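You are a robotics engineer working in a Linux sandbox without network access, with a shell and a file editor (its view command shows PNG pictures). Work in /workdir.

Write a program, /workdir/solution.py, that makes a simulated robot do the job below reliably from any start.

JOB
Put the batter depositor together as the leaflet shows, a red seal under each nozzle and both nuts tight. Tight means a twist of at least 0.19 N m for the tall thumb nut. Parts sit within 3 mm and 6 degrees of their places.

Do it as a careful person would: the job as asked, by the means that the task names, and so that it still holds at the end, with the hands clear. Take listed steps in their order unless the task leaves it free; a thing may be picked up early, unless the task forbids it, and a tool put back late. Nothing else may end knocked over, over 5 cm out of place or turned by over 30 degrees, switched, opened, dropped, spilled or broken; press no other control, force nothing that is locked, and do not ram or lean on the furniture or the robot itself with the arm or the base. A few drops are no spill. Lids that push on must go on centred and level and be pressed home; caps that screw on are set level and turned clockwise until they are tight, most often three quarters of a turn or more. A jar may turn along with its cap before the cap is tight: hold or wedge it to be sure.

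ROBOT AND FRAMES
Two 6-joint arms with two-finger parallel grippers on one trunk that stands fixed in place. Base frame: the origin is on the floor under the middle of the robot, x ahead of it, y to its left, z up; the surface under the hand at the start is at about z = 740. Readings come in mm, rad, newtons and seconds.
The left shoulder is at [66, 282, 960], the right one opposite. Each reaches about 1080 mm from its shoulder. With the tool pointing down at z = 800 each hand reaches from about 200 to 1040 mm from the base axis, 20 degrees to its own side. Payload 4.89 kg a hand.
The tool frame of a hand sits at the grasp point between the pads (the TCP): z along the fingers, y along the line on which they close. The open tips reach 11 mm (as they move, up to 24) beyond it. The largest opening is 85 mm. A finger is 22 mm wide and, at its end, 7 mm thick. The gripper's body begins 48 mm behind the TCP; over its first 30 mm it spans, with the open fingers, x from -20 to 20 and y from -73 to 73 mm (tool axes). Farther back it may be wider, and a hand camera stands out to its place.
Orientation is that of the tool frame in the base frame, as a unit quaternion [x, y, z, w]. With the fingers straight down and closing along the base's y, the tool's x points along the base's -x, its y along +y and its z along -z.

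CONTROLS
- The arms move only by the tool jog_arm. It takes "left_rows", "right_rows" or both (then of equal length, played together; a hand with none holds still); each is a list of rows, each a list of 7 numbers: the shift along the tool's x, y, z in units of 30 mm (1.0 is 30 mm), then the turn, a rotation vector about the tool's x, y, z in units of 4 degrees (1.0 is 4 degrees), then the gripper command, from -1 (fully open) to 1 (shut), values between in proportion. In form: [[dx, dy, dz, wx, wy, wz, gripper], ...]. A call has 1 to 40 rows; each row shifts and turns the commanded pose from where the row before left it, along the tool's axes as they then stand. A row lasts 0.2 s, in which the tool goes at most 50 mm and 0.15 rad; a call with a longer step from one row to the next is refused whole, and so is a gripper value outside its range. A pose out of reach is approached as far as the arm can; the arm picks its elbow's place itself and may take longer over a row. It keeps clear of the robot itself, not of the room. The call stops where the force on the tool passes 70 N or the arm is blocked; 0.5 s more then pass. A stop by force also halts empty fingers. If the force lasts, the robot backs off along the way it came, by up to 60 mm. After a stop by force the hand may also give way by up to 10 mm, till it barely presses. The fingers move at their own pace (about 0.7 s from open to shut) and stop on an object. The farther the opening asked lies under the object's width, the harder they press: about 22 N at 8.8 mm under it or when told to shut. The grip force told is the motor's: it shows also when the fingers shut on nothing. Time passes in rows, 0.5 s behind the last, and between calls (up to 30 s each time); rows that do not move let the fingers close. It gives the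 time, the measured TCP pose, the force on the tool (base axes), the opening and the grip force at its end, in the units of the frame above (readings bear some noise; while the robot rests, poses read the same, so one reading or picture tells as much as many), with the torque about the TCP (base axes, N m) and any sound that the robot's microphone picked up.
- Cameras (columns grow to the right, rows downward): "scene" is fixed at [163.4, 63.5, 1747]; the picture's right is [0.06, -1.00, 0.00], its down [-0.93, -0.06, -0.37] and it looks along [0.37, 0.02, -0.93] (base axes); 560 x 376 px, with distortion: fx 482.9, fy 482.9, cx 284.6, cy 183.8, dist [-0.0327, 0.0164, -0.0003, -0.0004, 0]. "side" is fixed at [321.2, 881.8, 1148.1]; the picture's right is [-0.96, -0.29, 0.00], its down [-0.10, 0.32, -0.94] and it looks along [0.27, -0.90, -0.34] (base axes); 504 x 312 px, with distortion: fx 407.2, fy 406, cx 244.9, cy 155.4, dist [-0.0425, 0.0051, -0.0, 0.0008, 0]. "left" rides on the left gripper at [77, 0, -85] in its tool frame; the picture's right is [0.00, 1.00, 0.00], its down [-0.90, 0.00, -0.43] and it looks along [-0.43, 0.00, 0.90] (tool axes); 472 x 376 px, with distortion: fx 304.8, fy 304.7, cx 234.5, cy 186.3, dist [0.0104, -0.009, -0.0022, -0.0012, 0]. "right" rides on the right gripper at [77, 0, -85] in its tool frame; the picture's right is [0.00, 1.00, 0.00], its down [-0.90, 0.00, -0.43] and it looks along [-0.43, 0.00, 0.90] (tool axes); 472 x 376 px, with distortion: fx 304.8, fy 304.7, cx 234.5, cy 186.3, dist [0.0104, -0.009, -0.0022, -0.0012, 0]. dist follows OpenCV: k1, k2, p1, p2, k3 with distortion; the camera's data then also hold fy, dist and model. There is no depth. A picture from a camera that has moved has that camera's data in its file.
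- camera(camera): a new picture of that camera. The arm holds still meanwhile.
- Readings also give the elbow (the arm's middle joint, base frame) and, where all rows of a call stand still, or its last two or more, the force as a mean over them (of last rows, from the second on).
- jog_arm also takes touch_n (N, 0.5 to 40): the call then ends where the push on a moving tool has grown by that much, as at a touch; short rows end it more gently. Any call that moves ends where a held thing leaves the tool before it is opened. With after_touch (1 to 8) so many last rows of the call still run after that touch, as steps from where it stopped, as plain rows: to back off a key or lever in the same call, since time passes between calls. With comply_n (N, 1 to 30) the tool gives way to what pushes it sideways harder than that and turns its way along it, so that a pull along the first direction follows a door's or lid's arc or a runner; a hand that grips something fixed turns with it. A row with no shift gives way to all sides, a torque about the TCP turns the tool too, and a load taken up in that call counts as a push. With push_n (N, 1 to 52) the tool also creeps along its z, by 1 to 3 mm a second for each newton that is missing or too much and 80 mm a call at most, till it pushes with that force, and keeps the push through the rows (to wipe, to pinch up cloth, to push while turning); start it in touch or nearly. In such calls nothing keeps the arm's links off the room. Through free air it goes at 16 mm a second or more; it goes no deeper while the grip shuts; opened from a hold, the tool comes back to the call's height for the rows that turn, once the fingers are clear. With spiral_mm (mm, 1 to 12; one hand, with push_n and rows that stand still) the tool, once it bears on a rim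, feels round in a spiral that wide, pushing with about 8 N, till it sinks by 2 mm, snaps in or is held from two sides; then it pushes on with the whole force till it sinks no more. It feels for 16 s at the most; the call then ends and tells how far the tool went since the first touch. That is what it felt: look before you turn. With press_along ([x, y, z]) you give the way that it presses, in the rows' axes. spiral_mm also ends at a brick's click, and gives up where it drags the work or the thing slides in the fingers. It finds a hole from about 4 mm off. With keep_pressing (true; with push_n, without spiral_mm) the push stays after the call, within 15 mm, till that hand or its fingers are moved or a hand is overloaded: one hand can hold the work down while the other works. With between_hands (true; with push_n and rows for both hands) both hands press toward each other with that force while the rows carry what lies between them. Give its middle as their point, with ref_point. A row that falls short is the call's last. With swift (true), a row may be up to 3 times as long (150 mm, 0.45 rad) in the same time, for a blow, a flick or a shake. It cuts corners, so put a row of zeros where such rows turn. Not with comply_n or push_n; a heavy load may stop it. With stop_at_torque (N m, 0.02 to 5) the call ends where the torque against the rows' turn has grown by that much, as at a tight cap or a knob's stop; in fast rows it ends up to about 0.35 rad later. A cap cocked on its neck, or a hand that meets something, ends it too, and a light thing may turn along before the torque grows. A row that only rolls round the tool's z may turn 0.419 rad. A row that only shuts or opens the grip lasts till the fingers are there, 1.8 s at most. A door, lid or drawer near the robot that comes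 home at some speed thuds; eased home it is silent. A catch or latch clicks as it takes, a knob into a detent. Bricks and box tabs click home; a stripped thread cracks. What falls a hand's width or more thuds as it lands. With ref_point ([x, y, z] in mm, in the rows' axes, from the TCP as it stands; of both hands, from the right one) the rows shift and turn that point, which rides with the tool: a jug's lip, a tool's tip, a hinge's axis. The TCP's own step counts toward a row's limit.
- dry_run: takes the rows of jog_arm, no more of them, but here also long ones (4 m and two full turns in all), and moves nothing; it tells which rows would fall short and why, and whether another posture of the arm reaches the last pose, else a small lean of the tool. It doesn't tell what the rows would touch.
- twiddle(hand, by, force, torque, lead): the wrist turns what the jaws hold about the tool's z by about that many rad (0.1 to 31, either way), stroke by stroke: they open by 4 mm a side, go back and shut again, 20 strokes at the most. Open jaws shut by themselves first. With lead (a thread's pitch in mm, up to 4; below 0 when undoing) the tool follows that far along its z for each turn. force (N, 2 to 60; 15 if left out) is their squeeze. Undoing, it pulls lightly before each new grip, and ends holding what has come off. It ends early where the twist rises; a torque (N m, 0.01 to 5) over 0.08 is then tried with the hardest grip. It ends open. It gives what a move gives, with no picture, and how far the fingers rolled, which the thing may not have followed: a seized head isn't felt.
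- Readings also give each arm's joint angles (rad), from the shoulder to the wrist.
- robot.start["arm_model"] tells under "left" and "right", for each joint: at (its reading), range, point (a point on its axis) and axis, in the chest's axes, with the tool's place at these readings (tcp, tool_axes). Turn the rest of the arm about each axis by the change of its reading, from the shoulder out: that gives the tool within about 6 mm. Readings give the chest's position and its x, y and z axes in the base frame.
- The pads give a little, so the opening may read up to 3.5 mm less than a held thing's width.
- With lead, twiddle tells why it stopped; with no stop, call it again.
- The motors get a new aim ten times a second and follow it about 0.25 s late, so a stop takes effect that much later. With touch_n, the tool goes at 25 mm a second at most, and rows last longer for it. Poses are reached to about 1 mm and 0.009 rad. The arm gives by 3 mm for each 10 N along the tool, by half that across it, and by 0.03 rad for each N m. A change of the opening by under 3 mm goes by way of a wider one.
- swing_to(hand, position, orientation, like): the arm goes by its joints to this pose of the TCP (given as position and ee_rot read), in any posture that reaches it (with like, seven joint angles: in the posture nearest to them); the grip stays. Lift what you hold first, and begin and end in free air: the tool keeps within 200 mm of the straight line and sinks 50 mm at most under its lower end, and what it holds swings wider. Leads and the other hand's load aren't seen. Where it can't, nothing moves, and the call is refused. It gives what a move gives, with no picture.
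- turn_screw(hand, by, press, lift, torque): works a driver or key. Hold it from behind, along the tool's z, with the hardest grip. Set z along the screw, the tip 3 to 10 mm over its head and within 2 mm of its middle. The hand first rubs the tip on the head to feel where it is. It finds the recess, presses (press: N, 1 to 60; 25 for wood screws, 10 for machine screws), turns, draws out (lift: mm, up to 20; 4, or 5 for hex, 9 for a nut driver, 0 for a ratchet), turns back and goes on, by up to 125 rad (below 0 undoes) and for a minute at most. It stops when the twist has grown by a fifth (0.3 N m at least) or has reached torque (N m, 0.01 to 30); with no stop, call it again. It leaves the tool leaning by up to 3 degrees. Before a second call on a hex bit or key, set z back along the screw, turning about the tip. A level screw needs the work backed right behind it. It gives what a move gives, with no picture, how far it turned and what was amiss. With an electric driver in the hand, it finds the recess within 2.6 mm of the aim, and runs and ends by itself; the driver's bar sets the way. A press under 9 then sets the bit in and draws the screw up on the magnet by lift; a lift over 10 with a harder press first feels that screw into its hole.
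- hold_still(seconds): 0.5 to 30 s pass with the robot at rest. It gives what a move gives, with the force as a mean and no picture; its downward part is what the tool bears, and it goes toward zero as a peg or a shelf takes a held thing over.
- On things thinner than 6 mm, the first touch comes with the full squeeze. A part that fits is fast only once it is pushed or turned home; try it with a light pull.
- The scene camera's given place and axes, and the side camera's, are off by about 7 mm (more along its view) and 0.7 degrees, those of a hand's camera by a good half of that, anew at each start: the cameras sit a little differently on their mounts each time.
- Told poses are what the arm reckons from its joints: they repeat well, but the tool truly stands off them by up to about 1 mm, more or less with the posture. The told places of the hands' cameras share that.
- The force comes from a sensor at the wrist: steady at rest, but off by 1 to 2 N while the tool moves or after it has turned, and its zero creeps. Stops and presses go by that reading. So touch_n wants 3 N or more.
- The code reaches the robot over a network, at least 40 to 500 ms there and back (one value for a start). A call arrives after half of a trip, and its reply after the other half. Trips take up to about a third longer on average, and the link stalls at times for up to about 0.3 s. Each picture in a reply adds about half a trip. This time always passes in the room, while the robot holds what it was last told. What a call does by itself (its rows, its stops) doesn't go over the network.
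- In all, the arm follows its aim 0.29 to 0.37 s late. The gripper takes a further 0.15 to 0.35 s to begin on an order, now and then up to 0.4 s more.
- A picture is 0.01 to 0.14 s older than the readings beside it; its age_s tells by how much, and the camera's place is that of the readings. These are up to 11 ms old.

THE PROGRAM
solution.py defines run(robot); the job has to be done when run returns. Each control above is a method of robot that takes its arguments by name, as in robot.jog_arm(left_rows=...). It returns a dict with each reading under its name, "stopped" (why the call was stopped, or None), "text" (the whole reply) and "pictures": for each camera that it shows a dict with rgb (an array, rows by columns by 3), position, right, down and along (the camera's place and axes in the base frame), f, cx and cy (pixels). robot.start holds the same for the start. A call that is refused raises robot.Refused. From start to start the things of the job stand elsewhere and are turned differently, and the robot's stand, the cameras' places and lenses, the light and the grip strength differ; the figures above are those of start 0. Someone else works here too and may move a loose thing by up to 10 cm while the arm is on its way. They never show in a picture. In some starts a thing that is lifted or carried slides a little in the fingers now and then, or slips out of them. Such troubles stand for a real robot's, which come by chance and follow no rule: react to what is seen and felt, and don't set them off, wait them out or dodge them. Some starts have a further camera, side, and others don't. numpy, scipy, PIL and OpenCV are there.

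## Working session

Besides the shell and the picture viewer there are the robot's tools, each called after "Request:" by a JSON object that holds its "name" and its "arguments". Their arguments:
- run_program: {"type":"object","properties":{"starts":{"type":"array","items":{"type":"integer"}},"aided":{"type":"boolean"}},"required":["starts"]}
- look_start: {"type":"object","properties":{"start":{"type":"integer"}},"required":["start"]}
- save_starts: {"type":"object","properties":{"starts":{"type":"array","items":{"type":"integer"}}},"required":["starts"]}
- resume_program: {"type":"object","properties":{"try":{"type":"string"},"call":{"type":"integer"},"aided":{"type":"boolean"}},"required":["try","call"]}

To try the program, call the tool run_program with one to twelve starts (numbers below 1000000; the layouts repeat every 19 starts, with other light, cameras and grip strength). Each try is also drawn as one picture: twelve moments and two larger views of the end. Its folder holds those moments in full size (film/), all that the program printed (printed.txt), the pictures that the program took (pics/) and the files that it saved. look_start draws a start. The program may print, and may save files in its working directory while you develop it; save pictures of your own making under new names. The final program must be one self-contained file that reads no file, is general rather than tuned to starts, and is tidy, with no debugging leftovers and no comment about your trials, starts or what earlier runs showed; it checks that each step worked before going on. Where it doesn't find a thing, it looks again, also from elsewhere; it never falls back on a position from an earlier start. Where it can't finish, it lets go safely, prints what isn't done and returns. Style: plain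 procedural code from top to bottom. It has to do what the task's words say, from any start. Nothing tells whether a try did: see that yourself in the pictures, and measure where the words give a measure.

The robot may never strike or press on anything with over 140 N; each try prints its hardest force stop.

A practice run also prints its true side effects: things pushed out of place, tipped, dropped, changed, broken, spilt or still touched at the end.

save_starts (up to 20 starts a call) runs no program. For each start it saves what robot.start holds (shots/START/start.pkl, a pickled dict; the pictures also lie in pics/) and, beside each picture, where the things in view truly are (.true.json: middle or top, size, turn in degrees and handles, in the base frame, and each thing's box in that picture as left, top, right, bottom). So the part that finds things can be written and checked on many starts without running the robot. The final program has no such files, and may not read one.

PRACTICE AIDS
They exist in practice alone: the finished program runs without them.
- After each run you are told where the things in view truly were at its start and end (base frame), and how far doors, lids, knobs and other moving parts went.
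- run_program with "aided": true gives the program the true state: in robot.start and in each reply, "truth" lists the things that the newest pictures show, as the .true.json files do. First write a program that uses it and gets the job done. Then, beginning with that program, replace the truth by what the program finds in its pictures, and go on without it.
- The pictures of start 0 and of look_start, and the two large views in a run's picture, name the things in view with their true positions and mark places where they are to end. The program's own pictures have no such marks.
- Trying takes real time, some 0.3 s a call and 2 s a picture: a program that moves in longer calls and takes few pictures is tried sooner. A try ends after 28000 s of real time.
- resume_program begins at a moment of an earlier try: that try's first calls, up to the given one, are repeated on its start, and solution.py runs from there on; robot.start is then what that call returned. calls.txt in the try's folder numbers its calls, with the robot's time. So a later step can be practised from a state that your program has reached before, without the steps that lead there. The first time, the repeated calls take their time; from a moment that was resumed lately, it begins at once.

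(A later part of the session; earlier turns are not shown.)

View /workdir/dev/a.png

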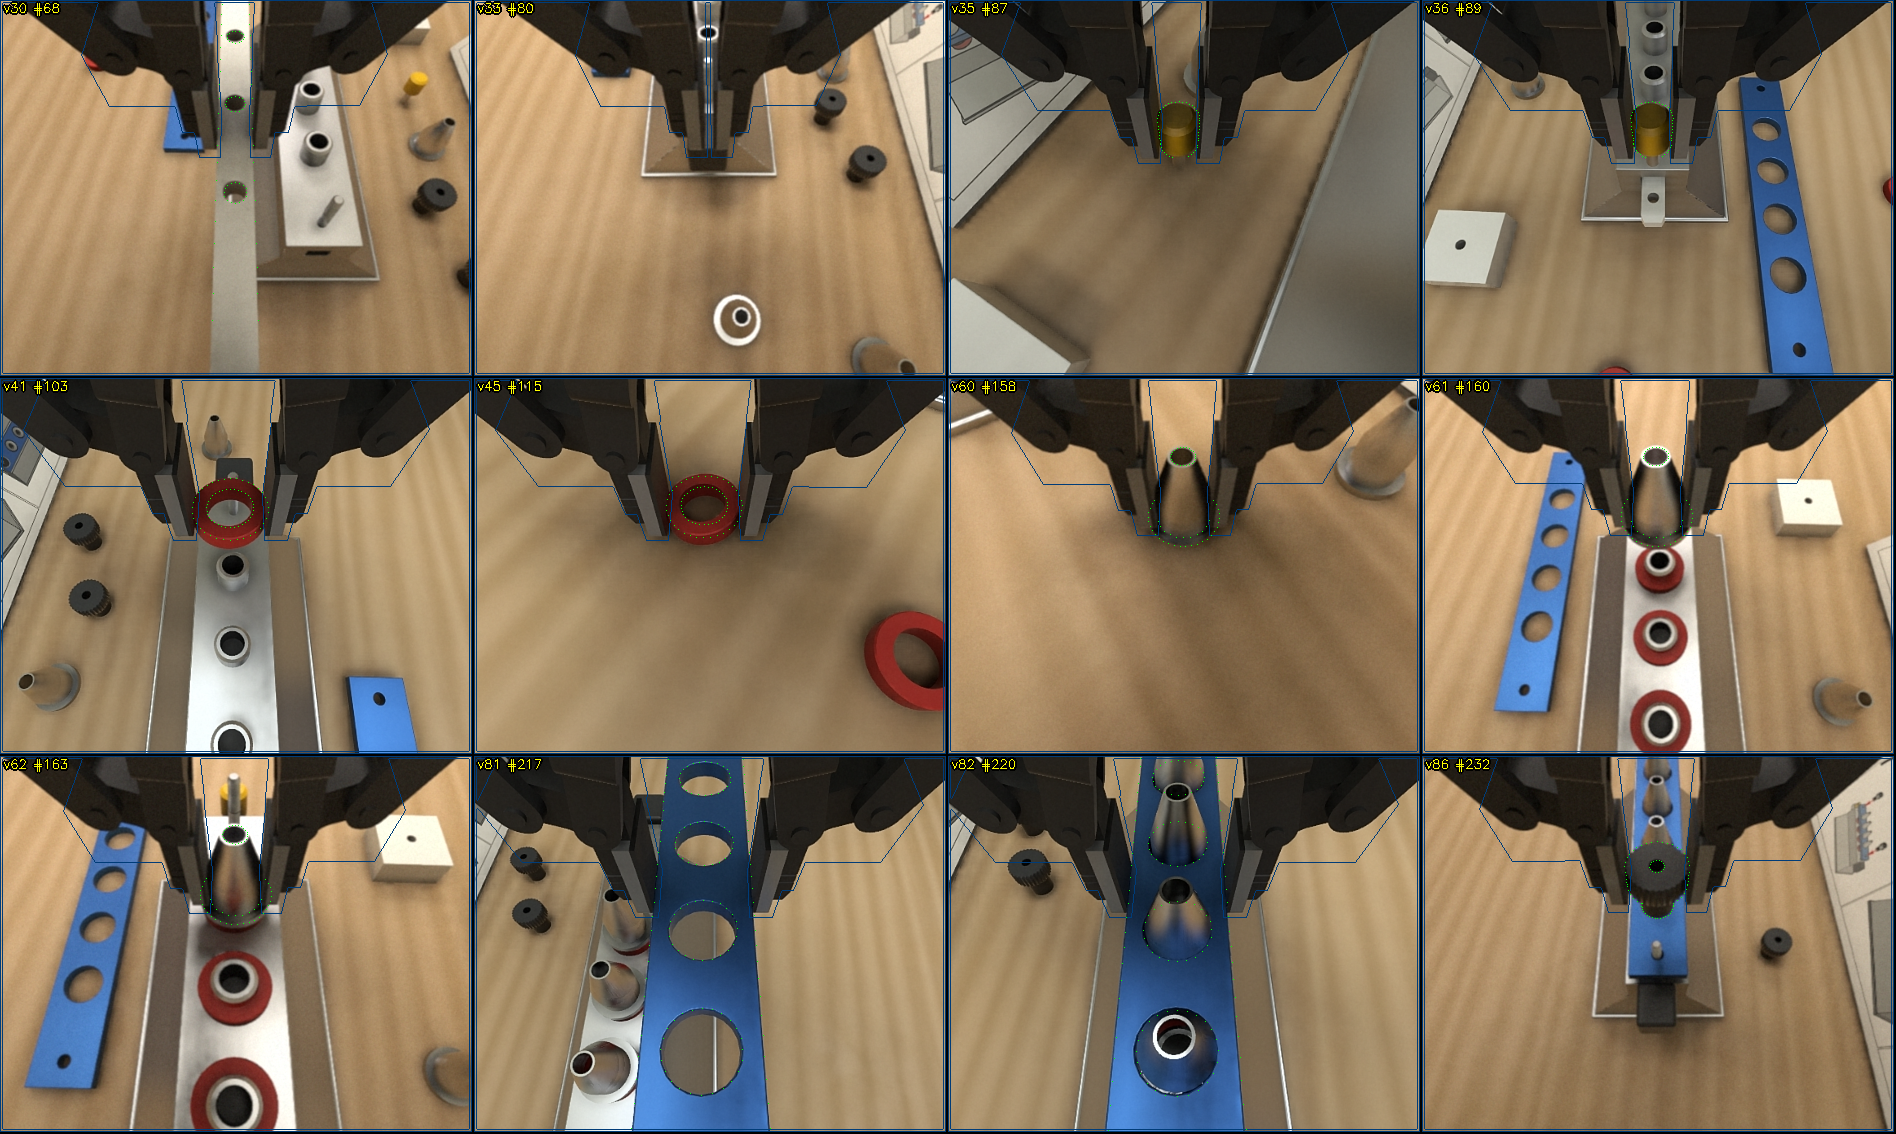

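```bash
cd /workdir && ls && wc -l src/*.py && cat src/10_shapes.py src/20_vision.py
```

```text
dev
pics
runs
shots
solution.py
src
start0
  191 src/10_shapes.py
  177 src/20_vision.py
   81 src/30_find.py
  251 src/40_motion.py
  156 src/50_task.py
  856 total
"""Puts the batter depositor together: valve, stop pin, seals, nozzles, clamp plate, nuts.

Lengths are in mm and angles in degrees. A pose is a 4 x 4 matrix in the base frame. A part's
own frame lies in the middle of its underside, with z up and x along its length.
"""
import itertools

import cv2
import numpy as np
from scipy.optimize import least_squares
from scipy.spatial.transform import Rotation

X, Y, Z = np.eye(3)
HANDS = ('left', 'right')
SIDE = {'left': 1, 'right': -1}
TABLE = 740.0
LENS = np.array([77.0, 0.0, -85.0])
GAZE = np.array([-0.431, 0.0, 0.902])

PORTS = (-63.0, -21.0, 21.0, 63.0)
STUDS = (-110.0, 110.0)
BODY_END, BORE_FLOOR, DECK, SPIGOT_TOP, STUD_TOP = 124.0, 50.0, 72.0, 88.0, 106.0
NOZZLE_SEAT, PLATE_SEAT, NUT_SEAT = 80.0, 83.0, 91.0
PIN_HOLE, VALVE_TIP, PIN_SEAT = 137.0, 152.0, 45.0
LEAFLET_LEAN = 55.0

# Outer profiles of the round parts, as (radius, height) from the foot upward.
PROFILES = {
    'seal': [(15, 0), (15, 8)],
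    'pin': [(3, 0), (3, 17), (8, 17), (8, 33), (6, 35)],
    'nozzle': [(16, 0), (16, 3), (11.8, 3), (11.8, 16), (5, 38)],
    'nut': [(7.6, 0), (7.6, 18), (12.9, 18), (12.9, 28)],
}

# A tone is a weighting of red, green and blue (the table's colour being 1, 1, 1) that rises
# toward the inside of an edge, and the level that its logarithm must pass there.
HOLE, DARK, RED, YELLOW, BLUE, GREY, ON_BLUE = range(7)
TONE_WEIGHTS = np.array([[-.4, -.35, -.25], [-.7, -.3, 0], [1, -1, 0], [0, 1, -1],
                         [-1, 0, 1], [-1, 0, 1], [1, 0, -.5]], np.float32)
TONE_LEVELS = np.array([-9, 0.7, 0.5, 0.7, 1.8, 0.2, -9], np.float32)

# What is known during a run: readings, camera corrections, the parts' poses, the progress.
state = {}


# ---------------------------------------------------------------- geometry

def turn(axis, angle):
    return Rotation.from_rotvec(np.radians(angle) * np.asarray(axis, float)).as_matrix()


def frame(position=(0, 0, 0), rotation=np.eye(3)):
    pose = np.eye(4)
    pose[:3, :3], pose[:3, 3] = rotation, position
    return pose


def inverse(pose):
    return np.linalg.inv(pose)


def apply(pose, points):
    return np.asarray(points, float) @ pose[:3, :3].T + pose[:3, 3]


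def shifted(pose, shift):
    return frame(pose[:3, 3] + shift, pose[:3, :3])


def unit(vectors):
    return vectors / np.maximum(np.linalg.norm(vectors, axis=-1, keepdims=True), 1e-9)


def heading(vector):
    return np.degrees(np.arctan2(vector[1], vector[0]))


def wrapped(angle):
    return (angle + 180) % 360 - 180


def distance(a, b):
    return np.linalg.norm(a[:3, 3] - b[:3, 3])


def angle_between(a, b):
    return np.degrees(Rotation.from_matrix(a[:3, :3].T @ b[:3, :3]).magnitude())


def tilt(pose):
    return np.degrees(np.arccos(np.clip(pose[2, 2], -1, 1)))


def grid(a, reach_a, b, reach_b, step):
    """Shifts along the directions a and b."""
    along_a, along_b = np.meshgrid(*(step * np.arange(-(reach // step), reach // step + 1)
                                     for reach in (reach_a, reach_b)))
    return np.outer(along_a, a) + np.outer(along_b, b)


# ---------------------------------------------------------------- edge models of the parts
# A model has a row for each edge point: place, direction, two normals, tone, and a flag.
# Without the flag the point borders a face (normals: the face's, and the way out of it);
# with it the point lies between two faces and shows only where it is on the silhouette.

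def edge_rows(points, along, first, second, tone, silhouette):
    columns = np.broadcast_arrays(np.asarray(points, float), along, first, second)
    return np.hstack([*columns, np.tile([tone, silhouette], (len(points), 1))])


def spokes(count, phase=0.0):
    angles = (np.arange(count) + phase) * 2 * np.pi / count
    return np.outer(np.cos(angles), X) + np.outer(np.sin(angles), Y)


def circle(x, z, radius, tone, outward=1, facing=1, count=24):
    out = spokes(count)
    return edge_rows(out * radius + [x, 0, z], np.cross(Z, out), Z * facing, out * outward, tone, 0)


def line(start, end, first, second, tone, count, silhouette=0):
    start, end = np.array(start, float), np.array(end, float)
    points = start + np.outer((np.arange(count) + 0.5) / count, end - start)
    return edge_rows(points, unit(end - start), first, second, tone, silhouette)


def rectangle(x0, x1, half_width, z, tone, count, end_count):
    return np.vstack(
        [line((x0, s * half_width, z), (x1, s * half_width, z), Z, s * Y, tone, count) for s in (1, -1)]
        + [line((x, -half_width, z), (x, half_width, z), Z, s * X, tone, end_count)
           for x, s in ((x0, -1), (x1, 1))])


def cuboid(centre, half, tone):
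    rows = []
    for k, s, t in itertools.product(range(3), (1, -1), (1, -1)):
        along, first, second = np.roll(np.eye(3), k, axis=0) * [[1], [s], [t]]
        middle = centre + (first + second) * half
        rows.append(line(middle - along * half, middle + along * half, first, second, tone, 5, 1))
    return np.vstack(rows)


def lathe(profile, tone, count=36):
    corners = np.array([(0, profile[0][1]), *profile, (0, profile[-1][1])], float)
    steps = np.diff(corners, axis=0)
    out = spokes(count)

    def normals(k, phase=0.0):
        return unit(spokes(count, phase) * steps[k, 1] - Z * steps[k, 0])

    rows = []
    for k in range(1, len(steps)):
        ring = out * corners[k, 0] + Z * corners[k, 1]
        if steps[k - 1, 0] * steps[k, 1] > steps[k - 1, 1] * steps[k, 0]:
            rows.append(edge_rows(ring, np.cross(Z, out), normals(k - 1), normals(k), tone, 1))
        side = out * steps[k, 0] + Z * steps[k, 1]
        for height in np.arange(1, steps[k, 1], 2.0):
            rows.append(edge_rows(ring + side * height / steps[k, 1], unit(side),
                                  normals(k, -0.5), normals(k, 0.5), tone, 1))
    return np.vstack(rows)


def body_model(covered=()):
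    """The four mouths of the body: a spigot's, or that of the nozzle which covers it."""
    return np.vstack([circle(x, NOZZLE_SEAT + 38, 4.3, HOLE) if x in covered
                      else circle(x, SPIGOT_TOP, 6, HOLE) for x in PORTS])


MODELS = {
    'seal': np.vstack([circle(0, z, radius, RED, outward, facing, 36)
                       for z, facing in ((8, 1), (0, -1)) for radius, outward in ((15, 1), (9.3, -1))]),
    'pin': lathe(PROFILES['pin'][2:], YELLOW),
    'nozzle': np.vstack([circle(0, 3, 16, GREY, count=40), circle(0, 3, 11.8, GREY, -1),
                         circle(0, 38, 4.3, HOLE)]),
    'nut': np.vstack([lathe(PROFILES['nut'], DARK), circle(0, 28, 3, HOLE, count=16),
                      circle(0, 0, 3, HOLE, facing=-1, count=16)]),
    'valve': np.vstack([circle(x, 12, 4.2, HOLE, count=16) for x in PORTS]
                       + [circle(PIN_HOLE, 12, 3.3, HOLE, count=16), rectangle(-110, 146, 7.1, 12, GREY, 32, 0),
                          cuboid(np.array([-139, 0, 14]), np.array([15, 13, 14]), DARK)]),
    'plate': np.vstack([circle(x, 8, 12.5, BLUE, -1) for x in PORTS]
                       + [circle(x, 8, 4, BLUE, -1, count=12) for x in STUDS]
                       + [rectangle(-124, 124, 19, 8, BLUE, 40, 6)]),
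    'body': np.vstack([body_model(), rectangle(-BODY_END, BODY_END, 21.5, DECK, GREY, 12, 6)]),
    'block': np.vstack([circle(0, 22, 3.5, HOLE, count=16),
                        cuboid(np.array([0, 0, 11]), np.array([25, 25, 11]), GREY)]),
    'leaflet': np.vstack([line((0, -210, 0), (0, 210, 0), Z, -X, GREY, 40)]
                         + [line((0, s * 210, 0), (150, s * 210, 0), Z, s * Y, GREY, 20) for s in (1, -1)]),
    'spigot': circle(0, 0, 6, HOLE, count=32),
    'pin hole': np.vstack([circle(0, 0, 3.3, HOLE), rectangle(-8, 11, 7.1, 0, GREY, 6, 0)]),
    'stud': lathe([(3, 2), (3, 14), (2.2, 15)], ON_BLUE),
}


# ---------------------------------------------------------------- pictures

def tip_reach(width):
    """How far the finger tips reach beyond the grasp point at this opening."""
    return np.sqrt(57.15 ** 2 - (width / 2 - 5.9) ** 2) - 33.0


def camera_pose(view):
    return view['told'] @ state['mount'][view['hand']]


def project(view, points):
    local = apply(inverse(camera_pose(view)), points)
    depth = np.maximum(local[..., 2], 1.0)
    x, y = np.clip(local[..., 0] / depth, -1.6, 1.6), np.clip(local[..., 1] / depth, -1.6, 1.6)
    k1, k2, p1, p2, k3 = view['dist']
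    r2 = x * x + y * y
    radial = 1 + r2 * (k1 + r2 * (k2 + r2 * k3))
    bent = np.stack([x * radial + 2 * p1 * x * y + p2 * (r2 + 2 * x * x),
                     y * radial + p1 * (r2 + 2 * y * y) + 2 * p2 * x * y], axis=-1)
    return bent * view['focal'] + view['centre']


def sample(image, pixels):
    spots = pixels.reshape(-1, pixels.shape[-2], 2).astype(np.float32)
    return cv2.remap(image, spots, None, cv2.INTER_LINEAR).reshape(pixels.shape[:-1] + image.shape[2:])


def make_view(hand, picture, tool_pose, width):
    """A picture in linear light, relative to the table's colour, with the fingers masked."""
    axes = Rotation.from_matrix(np.array([picture[k] for k in ('right', 'down', 'along')]).T)
    view = {'hand': hand, 'tool': tool_pose, 'told': frame(picture['position'], axes.as_matrix()),
            'focal': np.array([picture['f'], picture.get('fy', picture['f'])]),
            'centre': np.array([picture['cx'], picture['cy']]), 'dist': picture.get('dist', np.zeros(5))}
    light = cv2.GaussianBlur((picture['rgb'].astype(np.float32) / 255) ** 2.2, (0, 0), 0.7)
    free = np.zeros(light.shape[:2], np.float32)
    free[3:-3, 3:-3] = 1
    tip, margin = tip_reach(width), 0.7 if hand in state['calibrated'] else 5.0
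    for side in (1, -1):
        for half, thickness, back, front in ((11, 7.5, 38, 0), (8, 13, 38, 14), (14, 32, 55, 36)):
            box = itertools.product((-half - margin, half + margin),
                                    (side * (width / 2 - margin), side * (width / 2 + thickness + margin)),
                                    (tip - back, tip - front + margin))
            corners = project(view, apply(tool_pose, list(box)))
            cv2.fillConvexPoly(free, cv2.convexHull(np.round(corners).astype(np.int32)), 0)
    red, green, blue = np.moveaxis(light, 2, 0)
    wood = (free > 0) & (red > 1.05 * green) & (red < 2.2 * green) & (green > 1.1 * blue) & (red > 1.45 * blue)
    if wood.mean() > 0.3 or not state['wood'][hand]:
        state['wood'][hand].append(np.median(light[wood if wood.mean() > 0.1 else free > 0], axis=0))
    light /= np.median(state['wood'][hand], axis=0)
    view.update(light=light, log=np.log(light + 0.03), free=free,
                level=cv2.GaussianBlur(light.mean(axis=2), (0, 0), 1.5) + 0.1,
                slope_x=cv2.Sobel(light, -1, 1, 0, scale=1 / 8), slope_y=cv2.Sobel(light, -1, 0, 1, scale=1 / 8))
    return view


# ---------------------------------------------------------------- matching models to pictures

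def outline(view, kind, pose):
    """The edge points of a part that show from this camera: places, outward normals, tones."""
    model = body_model(state['covered']) if kind == 'mouths' else MODELS[kind]
    eye = apply(inverse(pose), camera_pose(view)[:3, 3])
    sight = unit(eye - model[:, :3])
    first, second = np.sum(sight * model[:, 6:9], axis=1), np.sum(sight * model[:, 9:12], axis=1)
    shown = np.where(model[:, 13] > 0, first * second < 0, first > 0.2)
    model, sight = model[shown], sight[shown]
    normals = unit(np.cross(model[:, 3:6], sight))
    normals *= np.sign(np.sum(normals * (model[:, 9:12] + model[:, 6:9] * model[:, 13:]), axis=1))[:, None]
    if kind in PROFILES:
        radii, heights = np.array(PROFILES[kind], float).T
        steps = np.arange(-30.5, 31)
        rays = (model[:, :3] + 0.5 * normals * model[:, 13:])[:, None] + sight[:, None] * steps[:, None]
        inside = np.hypot(rays[..., 0], rays[..., 1]) < np.interp(rays[..., 2], heights, radii, 0, 0) - 0.1
        clear = ~np.any(inside & ((steps > 0) | (model[:, 13:] > 0)), axis=1)
        model, normals = model[clear], normals[clear]
    return apply(pose, model[:, :3]), normals @ pose[:3, :3].T, model[:, 12].astype(int)


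def agreement(views, kind, pose, shifts=np.zeros((1, 3)), least=0.7):
    """How well the pictures show the part at each shift from this pose, from 0 to 1.

    Where less than the share `least` of its edges is in sight, the rest counts against it.
    """
    total, seen, full = np.zeros(len(shifts)), np.zeros(len(shifts)), 1
    for view in views:
        points, normals, tones = outline(view, kind, pose)
        if not len(points):
            continue
        weights = TONE_WEIGHTS[tones]
        across = unit((normals @ camera_pose(view)[:3, :3])[:, :2])
        pixels = project(view, points + shifts[:, None])
        dx, dy = (np.sum(sample(view[k], pixels) * weights, axis=-1) for k in ('slope_x', 'slope_y'))
        floor = 0.03 * sample(view['level'], pixels) + 1e-6
        edge = -(dx * across[:, 0] + dy * across[:, 1]) / np.sqrt(dx * dx + dy * dy + floor * floor)
        inner = np.sum(sample(view['log'], pixels - 1.5 * across) * weights, axis=-1)
        free = sample(view['free'], pixels) > 0.99
        total += np.sum(free * edge * np.abs(edge) * np.clip(0.5 + 3 * (inner - TONE_LEVELS[tones]), 0, 1), axis=1)
        seen += free.sum(axis=1)
        full = max(full, len(points))
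    return total / np.maximum(seen, least * full)


def best_match(views, kind, poses, shifts, least=0.7):
    scores = np.array([agreement(views, kind, pose, shifts, least) for pose in poses])
    which, where = np.unravel_index(scores.argmax(), scores.shape)
    return shifted(poses[which], shifts[where]), scores.max()


def edge_offsets(view, points, across, tones, reach):
    """For each edge point, how many pixels outward the edge is seen, and how distinctly."""
    steps = np.arange(-reach - 0.75, reach + 1, 0.5)
    pixels = project(view, points)[:, None] + across[:, None] * steps[:, None]
    slope = (sample(view['slope_x'], pixels) * across[:, :1, None]
             + sample(view['slope_y'], pixels) * across[:, 1:, None])
    fall = -np.sum(slope * TONE_WEIGHTS[tones][:, None], axis=-1)
    rows = np.arange(len(points))
    peak = 2 + np.argmax((fall * np.exp(-0.5 * (steps / reach) ** 2))[:, 2:-2], axis=1)
    before, top, after = (fall[rows, peak + k] for k in (-2, 0, 2))
    offsets = steps[peak] + np.clip(0.5 * (after - before) / np.maximum(2 * top - before - after, 1e-6), -1, 1)
    strength = np.clip(top / (0.06 * sample(view['level'], pixels)[rows, peak] + 1e-6), 0, 1)
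    return offsets, strength * (top >= np.maximum(before, after)) * (sample(view['free'], pixels).min(axis=1) > 0.99)


def refine(views, kind, pose, freedom, axes=np.eye(3), pivot=None, reaches=(4, 3, 2, 2, 2)):
    """Draws the model onto the edges seen.

    `freedom` tells how far the part may have moved along, and turned about, the given axes.
    """
    pivot = pose[:3, 3] if pivot is None else pivot
    spread = np.concatenate([freedom[:3], np.radians(freedom[3:]), np.full(len(TONE_LEVELS), 0.3)])
    change, moved = np.zeros(len(spread)), pose
    for reach in reaches:
        rows, offsets, strengths = [], [], []
        for view in views:
            points, normals, tones = outline(view, kind, moved)
            if not len(points):
                continue
            camera = camera_pose(view)
            across = (normals @ camera[:3, :3])[:, :2]
            depth = np.maximum(apply(inverse(camera), points)[:, 2], 1.0)
            gain = normals * (view['focal'][0] / depth / np.linalg.norm(across, axis=1))[:, None]
            rows.append(np.hstack([gain @ axes, np.cross(points - pivot, gain) @ axes,
                                   np.eye(len(TONE_LEVELS))[tones]]) * spread)
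            offset, strength = edge_offsets(view, points, unit(across), tones, reach)
            offsets.append(offset)
            strengths.append(strength)
        if not rows:
            break
        rows, strengths = np.vstack(rows), np.concatenate(strengths)
        wanted = np.concatenate(offsets) + rows[:, :6] @ change[:6]
        for scale in (reach, reach / 2, reach / 4):
            weighted = rows.T * strengths / (1 + ((wanted - rows @ change) / scale) ** 2)
            change = np.linalg.solve(weighted @ rows + np.eye(len(spread)), weighted @ wanted)
        shift, spin = (change * spread)[:6].reshape(2, 3) @ axes.T
        moved = frame(pivot + shift, Rotation.from_rotvec(spin).as_matrix()) @ frame(-pivot) @ pose
    return moved


def in_sight(views, point):
    return [view for view in views if sample(view['free'], project(view, [point]))[0] > 0.99]


def blobs(view, tone, height, radius, threshold):
    """Places at this height above the table where a patch of the tone stands out, the clearest first."""
    step, half = 2.0, 200
    eye = camera_pose(view)
    middle = eye[:3, 3] + eye[:3, 2] * (TABLE + height - eye[2, 3]) / min(eye[2, 2], -0.5)
    middle[2] = TABLE + height
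    places = (middle + grid(X, half * step, Y, half * step, step)).reshape(2 * half + 1, -1, 3)
    pixels = project(view, places)
    shade = sample(view['log'] @ TONE_WEIGHTS[tone], pixels)
    inner, outer = (cv2.GaussianBlur(shade, (0, 0), k * radius / step) for k in (0.55, 1.2))
    contrast = (inner - outer) * (sample(view['free'], pixels) > 0.99) * (inner > TONE_LEVELS[tone] - 0.3)
    peaks = (contrast > threshold) & (contrast == cv2.dilate(contrast, np.ones((11, 11))))
    return places[peaks][np.argsort(-contrast[peaks])][:40]
```

```bash
cd /workdir && cat src/30_find.py src/40_motion.py
```

```text
# ---------------------------------------------------------------- finding things on the table

# The patch that gives each thing away: tone, height, radius, least contrast.
MARKS = {'seal': (RED, 6, 17, 0.12), 'pin': (YELLOW, 26, 9, 0.25), 'nozzle': (GREY, 3, 20, 0.03),
         'nut': (DARK, 20, 14, 0.3), 'block': (HOLE, 22, 3.5, 0.15), 'valve': (HOLE, 12, 4.2, 0.15),
         'body': (HOLE, SPIGOT_TOP, 6, 0.25), 'plate': (ON_BLUE, 6, 11, 0.2)}
COUNTS = {'body': 1, 'valve': 1, 'plate': 1, 'block': 1, 'seal': 4, 'pin': 1, 'nut': 2, 'nozzle': 4}
FLAT = np.array([10, 10, 0, 0, 0, 5.0])


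def guesses(view, kind):
    """Rough poses at which this picture may show such a thing standing on the table."""
    places = blobs(view, *MARKS[kind]) * [1, 1, 0] + TABLE * Z
    if kind not in ('body', 'valve', 'plate'):
        return [frame(place) for place in places]
    poses = []
    for a, b in itertools.permutations(places, 2):
        if abs(np.linalg.norm(b - a) - 84) < 6 and np.linalg.norm(places - (a + b) / 2, axis=1).min() < 4:
            middle = (a + b) / 2 + 21 * unit(b - a)
            poses += [frame(middle, turn(Z, heading(b - a) + flip)) for flip in ((0, 180) if kind == 'valve' else (0,))]
    return poses


def sightings(views, kind):
    """All things of this kind that the pictures show, as (score, pose), the best first."""
    rough = []
    for view in views:
        for guess in guesses(view, kind):
            pose, score = best_match([view], kind, [guess], grid(X, 12, Y, 12, 1.5))
            if score > 0.25:
                rough.append((score, pose))
    found = []
    for score, pose in sorted(rough, key=lambda item: -item[0]):
        if all(distance(pose, other) > 15 for _, other in found):
            near = in_sight(views, apply(pose, MARKS[kind][1] * Z))
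            scores = sorted(best_match([view], kind, [pose], grid(X, 3, Y, 3, 1))[1] for view in near)
            if scores:
                found.append((np.mean(scores[-3:]), refine(near, kind, pose, FLAT)))
    return sorted(found, key=lambda item: -item[0])


def find_leaflet(views):
    lean = turn(Y, -LEAFLET_LEAN)
    pose, _ = best_match(views, 'leaflet', [frame([860, -60, TABLE + 2], lean)], grid(X, 180, Y, 260, 4))
    pose = refine(views, 'leaflet', pose, FLAT)
    return pose, agreement(views, 'leaflet', pose)[0]


def solve_mount(hand, views, body):
    """Finds how the hand's camera really sits, from pictures of the four spigots.

    Returns the misfit in pixels and the body's pose as this arm reckons it.
    """
    mouths = np.array([[x, 0, SPIGOT_TOP] for x in PORTS])

    def unpack(values):
        state['mount'][hand] = frame(values[:3], Rotation.from_rotvec(values[3:6], degrees=True).as_matrix())
        return shifted(body @ frame(rotation=turn(Z, values[9])), values[6:9])

    def misfit(values, seen):
        places = apply(unpack(values), mouths)
        errors = [project(view, places[k]) - pixel for view, k, pixel in seen]
        return np.concatenate([*errors, values[:3] / 40, values[3:6] / 4, values[8:9] / 4])

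    values, error = np.zeros(10), np.inf
    for reach in (18, 3):
        pose, seen = unpack(values), []
        for view in views:
            match, _ = best_match([view], 'mouths', [pose], grid(X, reach, Y, reach, 1.0))
            for k, place in enumerate(apply(match, mouths)):
                mouth, _ = best_match([view], 'spigot', [frame(place)], grid(X, 5, Y, 5, 0.5))
                mouth = refine([view], 'spigot', mouth, np.array([5, 5, 0, 0, 0, 0.0]), reaches=(2, 2))
                if agreement([view], 'spigot', mouth, least=1)[0] > 0.7:
                    seen.append((view, k, project(view, mouth[:3, 3])))
        if len(seen) < 3 * len(views):
            return np.inf, unpack(np.zeros(10))
        result = least_squares(misfit, values, args=(seen,), loss='soft_l1', f_scale=0.3)
        values, error = result.x, np.percentile(np.abs(result.fun), 90)
    return error, unpack(values)


# ---------------------------------------------------------------- reach and room

def slab(x0, x1, half_width, heights, step=6.0):
    xs, ys = (np.linspace(a, b, int((b - a) / step) + 2) for a, b in ((x0, x1), (-half_width, half_width)))
    return np.array(list(itertools.product(xs, ys, heights)))


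SOLIDS = {kind: np.vstack([spokes(16) * r + Z * z for r, z in profile]) for kind, profile in PROFILES.items()}
SOLIDS.update(
    valve=np.vstack([slab(-124, VALVE_TIP, 7, (0, 12)), slab(-154, -124, 13, (0, 14, 28))]),
    plate=slab(-124, 124, 19, (0, 8)),
    block=slab(-25, 25, 25, (8, 22)),
    leaflet=slab(0, 325, 212, (0,), 12),
    body=np.vstack([slab(-132, 132, 58, (3,)), slab(-128, 128, 40, (22,), 10), slab(-124, 124, 22, (42, 57, DECK)),
                    slab(-72, 72, 9, (SPIGOT_TOP,)), *(spokes(6) * 3 + [x, 0, STUD_TOP] for x in STUDS)]))


def obstacles(but=None):
    """Points on everything that is known to stand on the table."""
    things = [(thing['kind'], thing['pose']) for thing in state['things'] if thing is not but]
    if state['body'] is not None:
        things += [('body', state['body'])] + [(kind, state['body'] @ seat) for kind, seat in state['fitted']]
    return np.vstack([np.zeros((1, 3))] + [apply(pose, SOLIDS[kind]) for kind, pose in things])


def clearance(pose, width, points, load=None):
    """The gap between these points and the hand (with the points of its load, in the tool's frame)."""
    tip, half = tip_reach(width), width / 2
    local = apply(inverse(pose), points[np.linalg.norm(points - pose[:3, 3], axis=1) < 380])
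    if not len(local):
        return 100.0
    folded = np.column_stack([local[:, 0], np.abs(local[:, 1]), local[:, 2]])
    boxes = [(folded, (-11, 0, tip - 38), (11, half + 7.5, tip)),
             (folded, (-9, 0, tip - 38), (9, half + 14, tip - 12)),
             (folded, (-20, 0, -60), (20, half + 32, tip - 38)),
             (folded, (-20, 0, -105), (20, 62 + half / 4, -42)),
             (folded, (-45, 0, -300), (45, 45, -70)),
             (folded, (40, 0, -130), (108, 24, -72))]
    if load is not None:
        boxes.append((local, load.min(axis=0), load.max(axis=0)))
    return min(np.linalg.norm(np.maximum(np.maximum(low - p, p - high), 0), axis=1).min() for p, low, high in boxes)


def pointing(yaw, pitch=0.0, roll=0.0):
    """The tool pointing down; with pitch, its fingers lean toward the heading `yaw`."""
    return turn(Z, yaw) @ turn(Y, -pitch) @ turn(X, roll) @ np.diag([-1.0, 1.0, -1.0])


def posture(hand, pose):
    """The arm's stretch from shoulder to wrist, its heading, and the wrist's roll."""
    wrist = pose[:3, 3] - 242 * pose[:3, 2] - [60, 420 * SIDE[hand], 960]
    azimuth = heading(wrist) + SIDE[hand] * np.degrees(np.arcsin(134 / max(np.hypot(*wrist[:2]), 134)))
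    sideways = turn(Z, azimuth) @ Y
    forward = unit(np.cross(pose[:3, 2], sideways))
    stretch = np.linalg.norm(wrist - sideways * (wrist @ sideways) - 100 * forward)
    roll = np.degrees(np.arctan2(np.cross(forward, pose[:3, 0]) @ pose[:3, 2], -forward @ pose[:3, 0]))
    return stretch, azimuth, roll


def reachable(hand, pose):
    stretch, _, roll = posture(hand, pose)
    return 150 < stretch < 800 and abs(roll) < 165


def within_reach(hand, pose):
    """The pose, drawn toward the shoulder as far as the arm needs."""
    for _ in range(60):
        stretch, azimuth, _ = posture(hand, pose)
        if stretch < 800:
            break
        pose = shifted(pose, turn(Z, azimuth) @ X * -5)
    return pose


def between(hand, start, end, step):
    """Poses from start to end, eased at both ends, turning the way that the wrist allows."""
    ends = []
    for pose in (start, end):
        axis = np.cross(-Z, pose[:3, 2])
        lean = unit(axis) * np.degrees(np.arctan2(np.linalg.norm(axis), -pose[2, 2]))
        near = sum(posture(hand, pose)[1:])
        yaw = near + wrapped(heading(turn(lean, -1) @ -pose[:3, 0]) - near)
        ends.append(np.concatenate([pose[:3, 3], lean, [yaw]]))
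    span = ends[1] - ends[0]
    count = int(max(np.linalg.norm(span[:3]) / step, np.linalg.norm(span[3:]) / 6.5)) + 1
    shares = np.cumsum([0.4, *np.ones(count), 0.4] if count > 1 else [1.0])
    return [frame(v[:3], turn(v[3:6], 1) @ pointing(v[6])) for v in ends[0] + np.outer(shares / shares[-1], span)]


# ---------------------------------------------------------------- moving
# A step that goes wrong raises RuntimeError; the part's loop then clears up and tries again.

def note(reply):
    state['readings'].update(reply)
    return reply


def tool(hand):
    readings = state['readings']
    return frame(readings[hand + '_position'], Rotation.from_quat(readings[hand + '_ee_rot']).as_matrix())


def opening(hand):
    return state['readings'][hand + '_width']


def force(hand):
    return np.array(state['readings'][hand + '_force'])


def jog(robot, hand, poses, **options):
    """Plays the poses as rows. Returns why the robot stopped early, or None."""
    rows, last = [], tool(hand)
    for pose in poses:
        step = inverse(last) @ pose
        rows.append(np.concatenate([step[:3, 3] / 30, Rotation.from_matrix(step[:3, :3]).as_rotvec(degrees=True) / 4,
                                    [np.clip(1 - state['asked'][hand] / 42.5, -1, 1)]]).tolist())
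        last = pose
    for first in range(0, len(rows), 40):
        stopped = note(robot.jog_arm(**{hand + '_rows': rows[first:first + 40]}, **options))['stopped']
        if stopped:
            return stopped
    return None


def set_fingers(robot, hand, width):
    if width != state['asked'][hand]:
        state['asked'][hand] = width
        jog(robot, hand, [tool(hand)] * 2)


def move(robot, hand, *goals):
    """Straight moves through free air. The last row is a short one, since the arm lands best after such a row."""
    poses = [tool(hand)]
    for goal in goals:
        poses += between(hand, poses[-1], goal, 45 if state['held'][hand] is None else 32)
    back = poses[-2][:3, 3] - poses[-1][:3, 3]
    poses.insert(-1, shifted(poses[-1], 4 * (unit(back) if np.linalg.norm(back) > 3 else Z)))
    stopped = jog(robot, hand, poses[1:])
    if stopped:
        raise RuntimeError(f'the {hand} arm stopped: {stopped}')


def feel(robot, hand, goal, limit, step=2.5):
    """A slow straight move that ends at a touch. Returns whether it was ended."""
    start = tool(hand)
    count = max(int(distance(start, goal) / step), 1)
    way = goal[:3, 3] - start[:3, 3]
    return jog(robot, hand, [shifted(goal, -way * k / count) for k in reversed(range(count))], touch_n=limit)


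def travel(robot, hand, goal):
    """Up, across above whatever is in the way, and down to the goal."""
    start, held, points = tool(hand), state['held'][hand], obstacles()
    load = None if held is None else apply(held['pose'], SOLIDS[held['kind']])
    routes = []
    for height in (185, 230, 280, 340):
        ends = [within_reach(hand, shifted(pose, Z * max(TABLE + height - pose[2, 3], 0))) for pose in (start, goal)]
        gap = min(clearance(pose, state['asked'][hand] or opening(hand), points, load)
                  for pose in between(hand, *ends, 20))
        routes.append((gap, ends))
        if gap > 15:
            break
    move(robot, hand, *max(routes, key=lambda route: route[0])[1], goal)


def park(robot, hand):
    rest = frame([380, 500 * SIDE[hand], TABLE + 330], pointing(0))
    if distance(tool(hand), rest) > 20:
        travel(robot, hand, rest)


def make_way(robot, hand):
    park(robot, HANDS[1 - HANDS.index(hand)])


# ---------------------------------------------------------------- looking

def look(robot, hand):
    return make_view(hand, robot.camera(camera=hand)['pictures'][hand], tool(hand), opening(hand))


def aimed_at(point, rotation, reach):
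    return frame(point - rotation @ (LENS + GAZE * reach), rotation)


def scan(robot, offset=0.0):
    """Pictures of the whole table from both hands."""
    views = []
    for hand in HANDS:
        make_way(robot, hand)
        set_fingers(robot, hand, 85)
        inner, outer = (60, 290) if hand == 'left' else (-160, -390)
        for x, y in ((440, inner), (630, inner), (810, inner), (810, outer), (630, outer), (440, outer)):
            goal = aimed_at(np.array([x - abs(offset), y + offset, TABLE + 420]), pointing(0, -15), 0)
            travel(robot, hand, within_reach(hand, goal))
            views.append(look(robot, hand))
    return views


def calibrate(robot, hand):
    make_way(robot, hand)
    top, yaw = apply(state['body'], SPIGOT_TOP * Z), heading(state['body'][:3, 0]) - 90
    views = []
    for swing, pitch, roll, reach in ((-80, 0, 0, 215), (0, 0, 25, 220), (0, 20, 0, 220), (0, 0, -25, 220),
                                      (0, 0, 0, 330), (45, -10, 0, 215), (90, 20, 0, 230), (90, 0, 0, 205)):
        travel(robot, hand, within_reach(hand, aimed_at(top, pointing(yaw - SIDE[hand] * swing, pitch, roll), reach)))
        views.append(look(robot, hand))
    error, body = solve_mount(hand, views, state['body'])
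    if error > 1.0:
        state['mount'][hand] = np.eye(4)
        raise RuntimeError(f'the {hand} camera does not see the body in one place')
    state['calibrated'][hand] = body[2, 3]
    state['body'] = body


def on_free_table(pose, things):
    """Whether a loose part can stand here: in this job's area, and not inside another thing."""
    leaflet = state['leaflet']
    ahead, aside = pose[:2, 3] - leaflet[:2, 3]
    if abs(aside) > 460 or (ahead > -5 and abs(aside) < 210):
        return False
    if np.all(np.abs(apply(inverse(state['body']), pose[:3, 3])[:2]) < (132, 58)):
        return False
    return all(np.linalg.norm((apply(thing['pose'], SOLIDS[thing['kind']]) - pose[:3, 3])[:, :2], axis=1).min() > 10
               for thing in things)


def survey(robot, offset=0.0):
    """Finds the body, the leaflet and all loose parts; calibrates the cameras the first time."""
    views = scan(robot, offset)
    if not state['fitted']:
        bodies = sightings(views, 'body')
        if not bodies or bodies[0][0] < 0.6:
            raise RuntimeError('the body is not in sight')
        body = bodies[0][1]
        state['body'] = body @ frame(rotation=turn(Z, 0 if body[1, 0] > 0 else 180))
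    for hand in HANDS:
        if hand not in state['calibrated']:
            calibrate(robot, hand)
    state['leaflet'] = find_leaflet([view for view in views if view['told'][0, 3] > 680])[0]
    things = [{'kind': 'leaflet', 'pose': state['leaflet']}]
    for kind in ('plate', 'valve', 'block', 'seal', 'pin', 'nut', 'nozzle'):
        loose = COUNTS[kind] - sum(fitted == kind for fitted, _ in state['fitted'])
        if loose:
            poses = [pose for score, pose in sightings(views, kind)
                     if score > (0.45 if kind == 'nozzle' else 0.8) and on_free_table(pose, things)]
            things += [{'kind': kind, 'pose': pose} for pose in poses[:loose]]
    state['things'] = things
```

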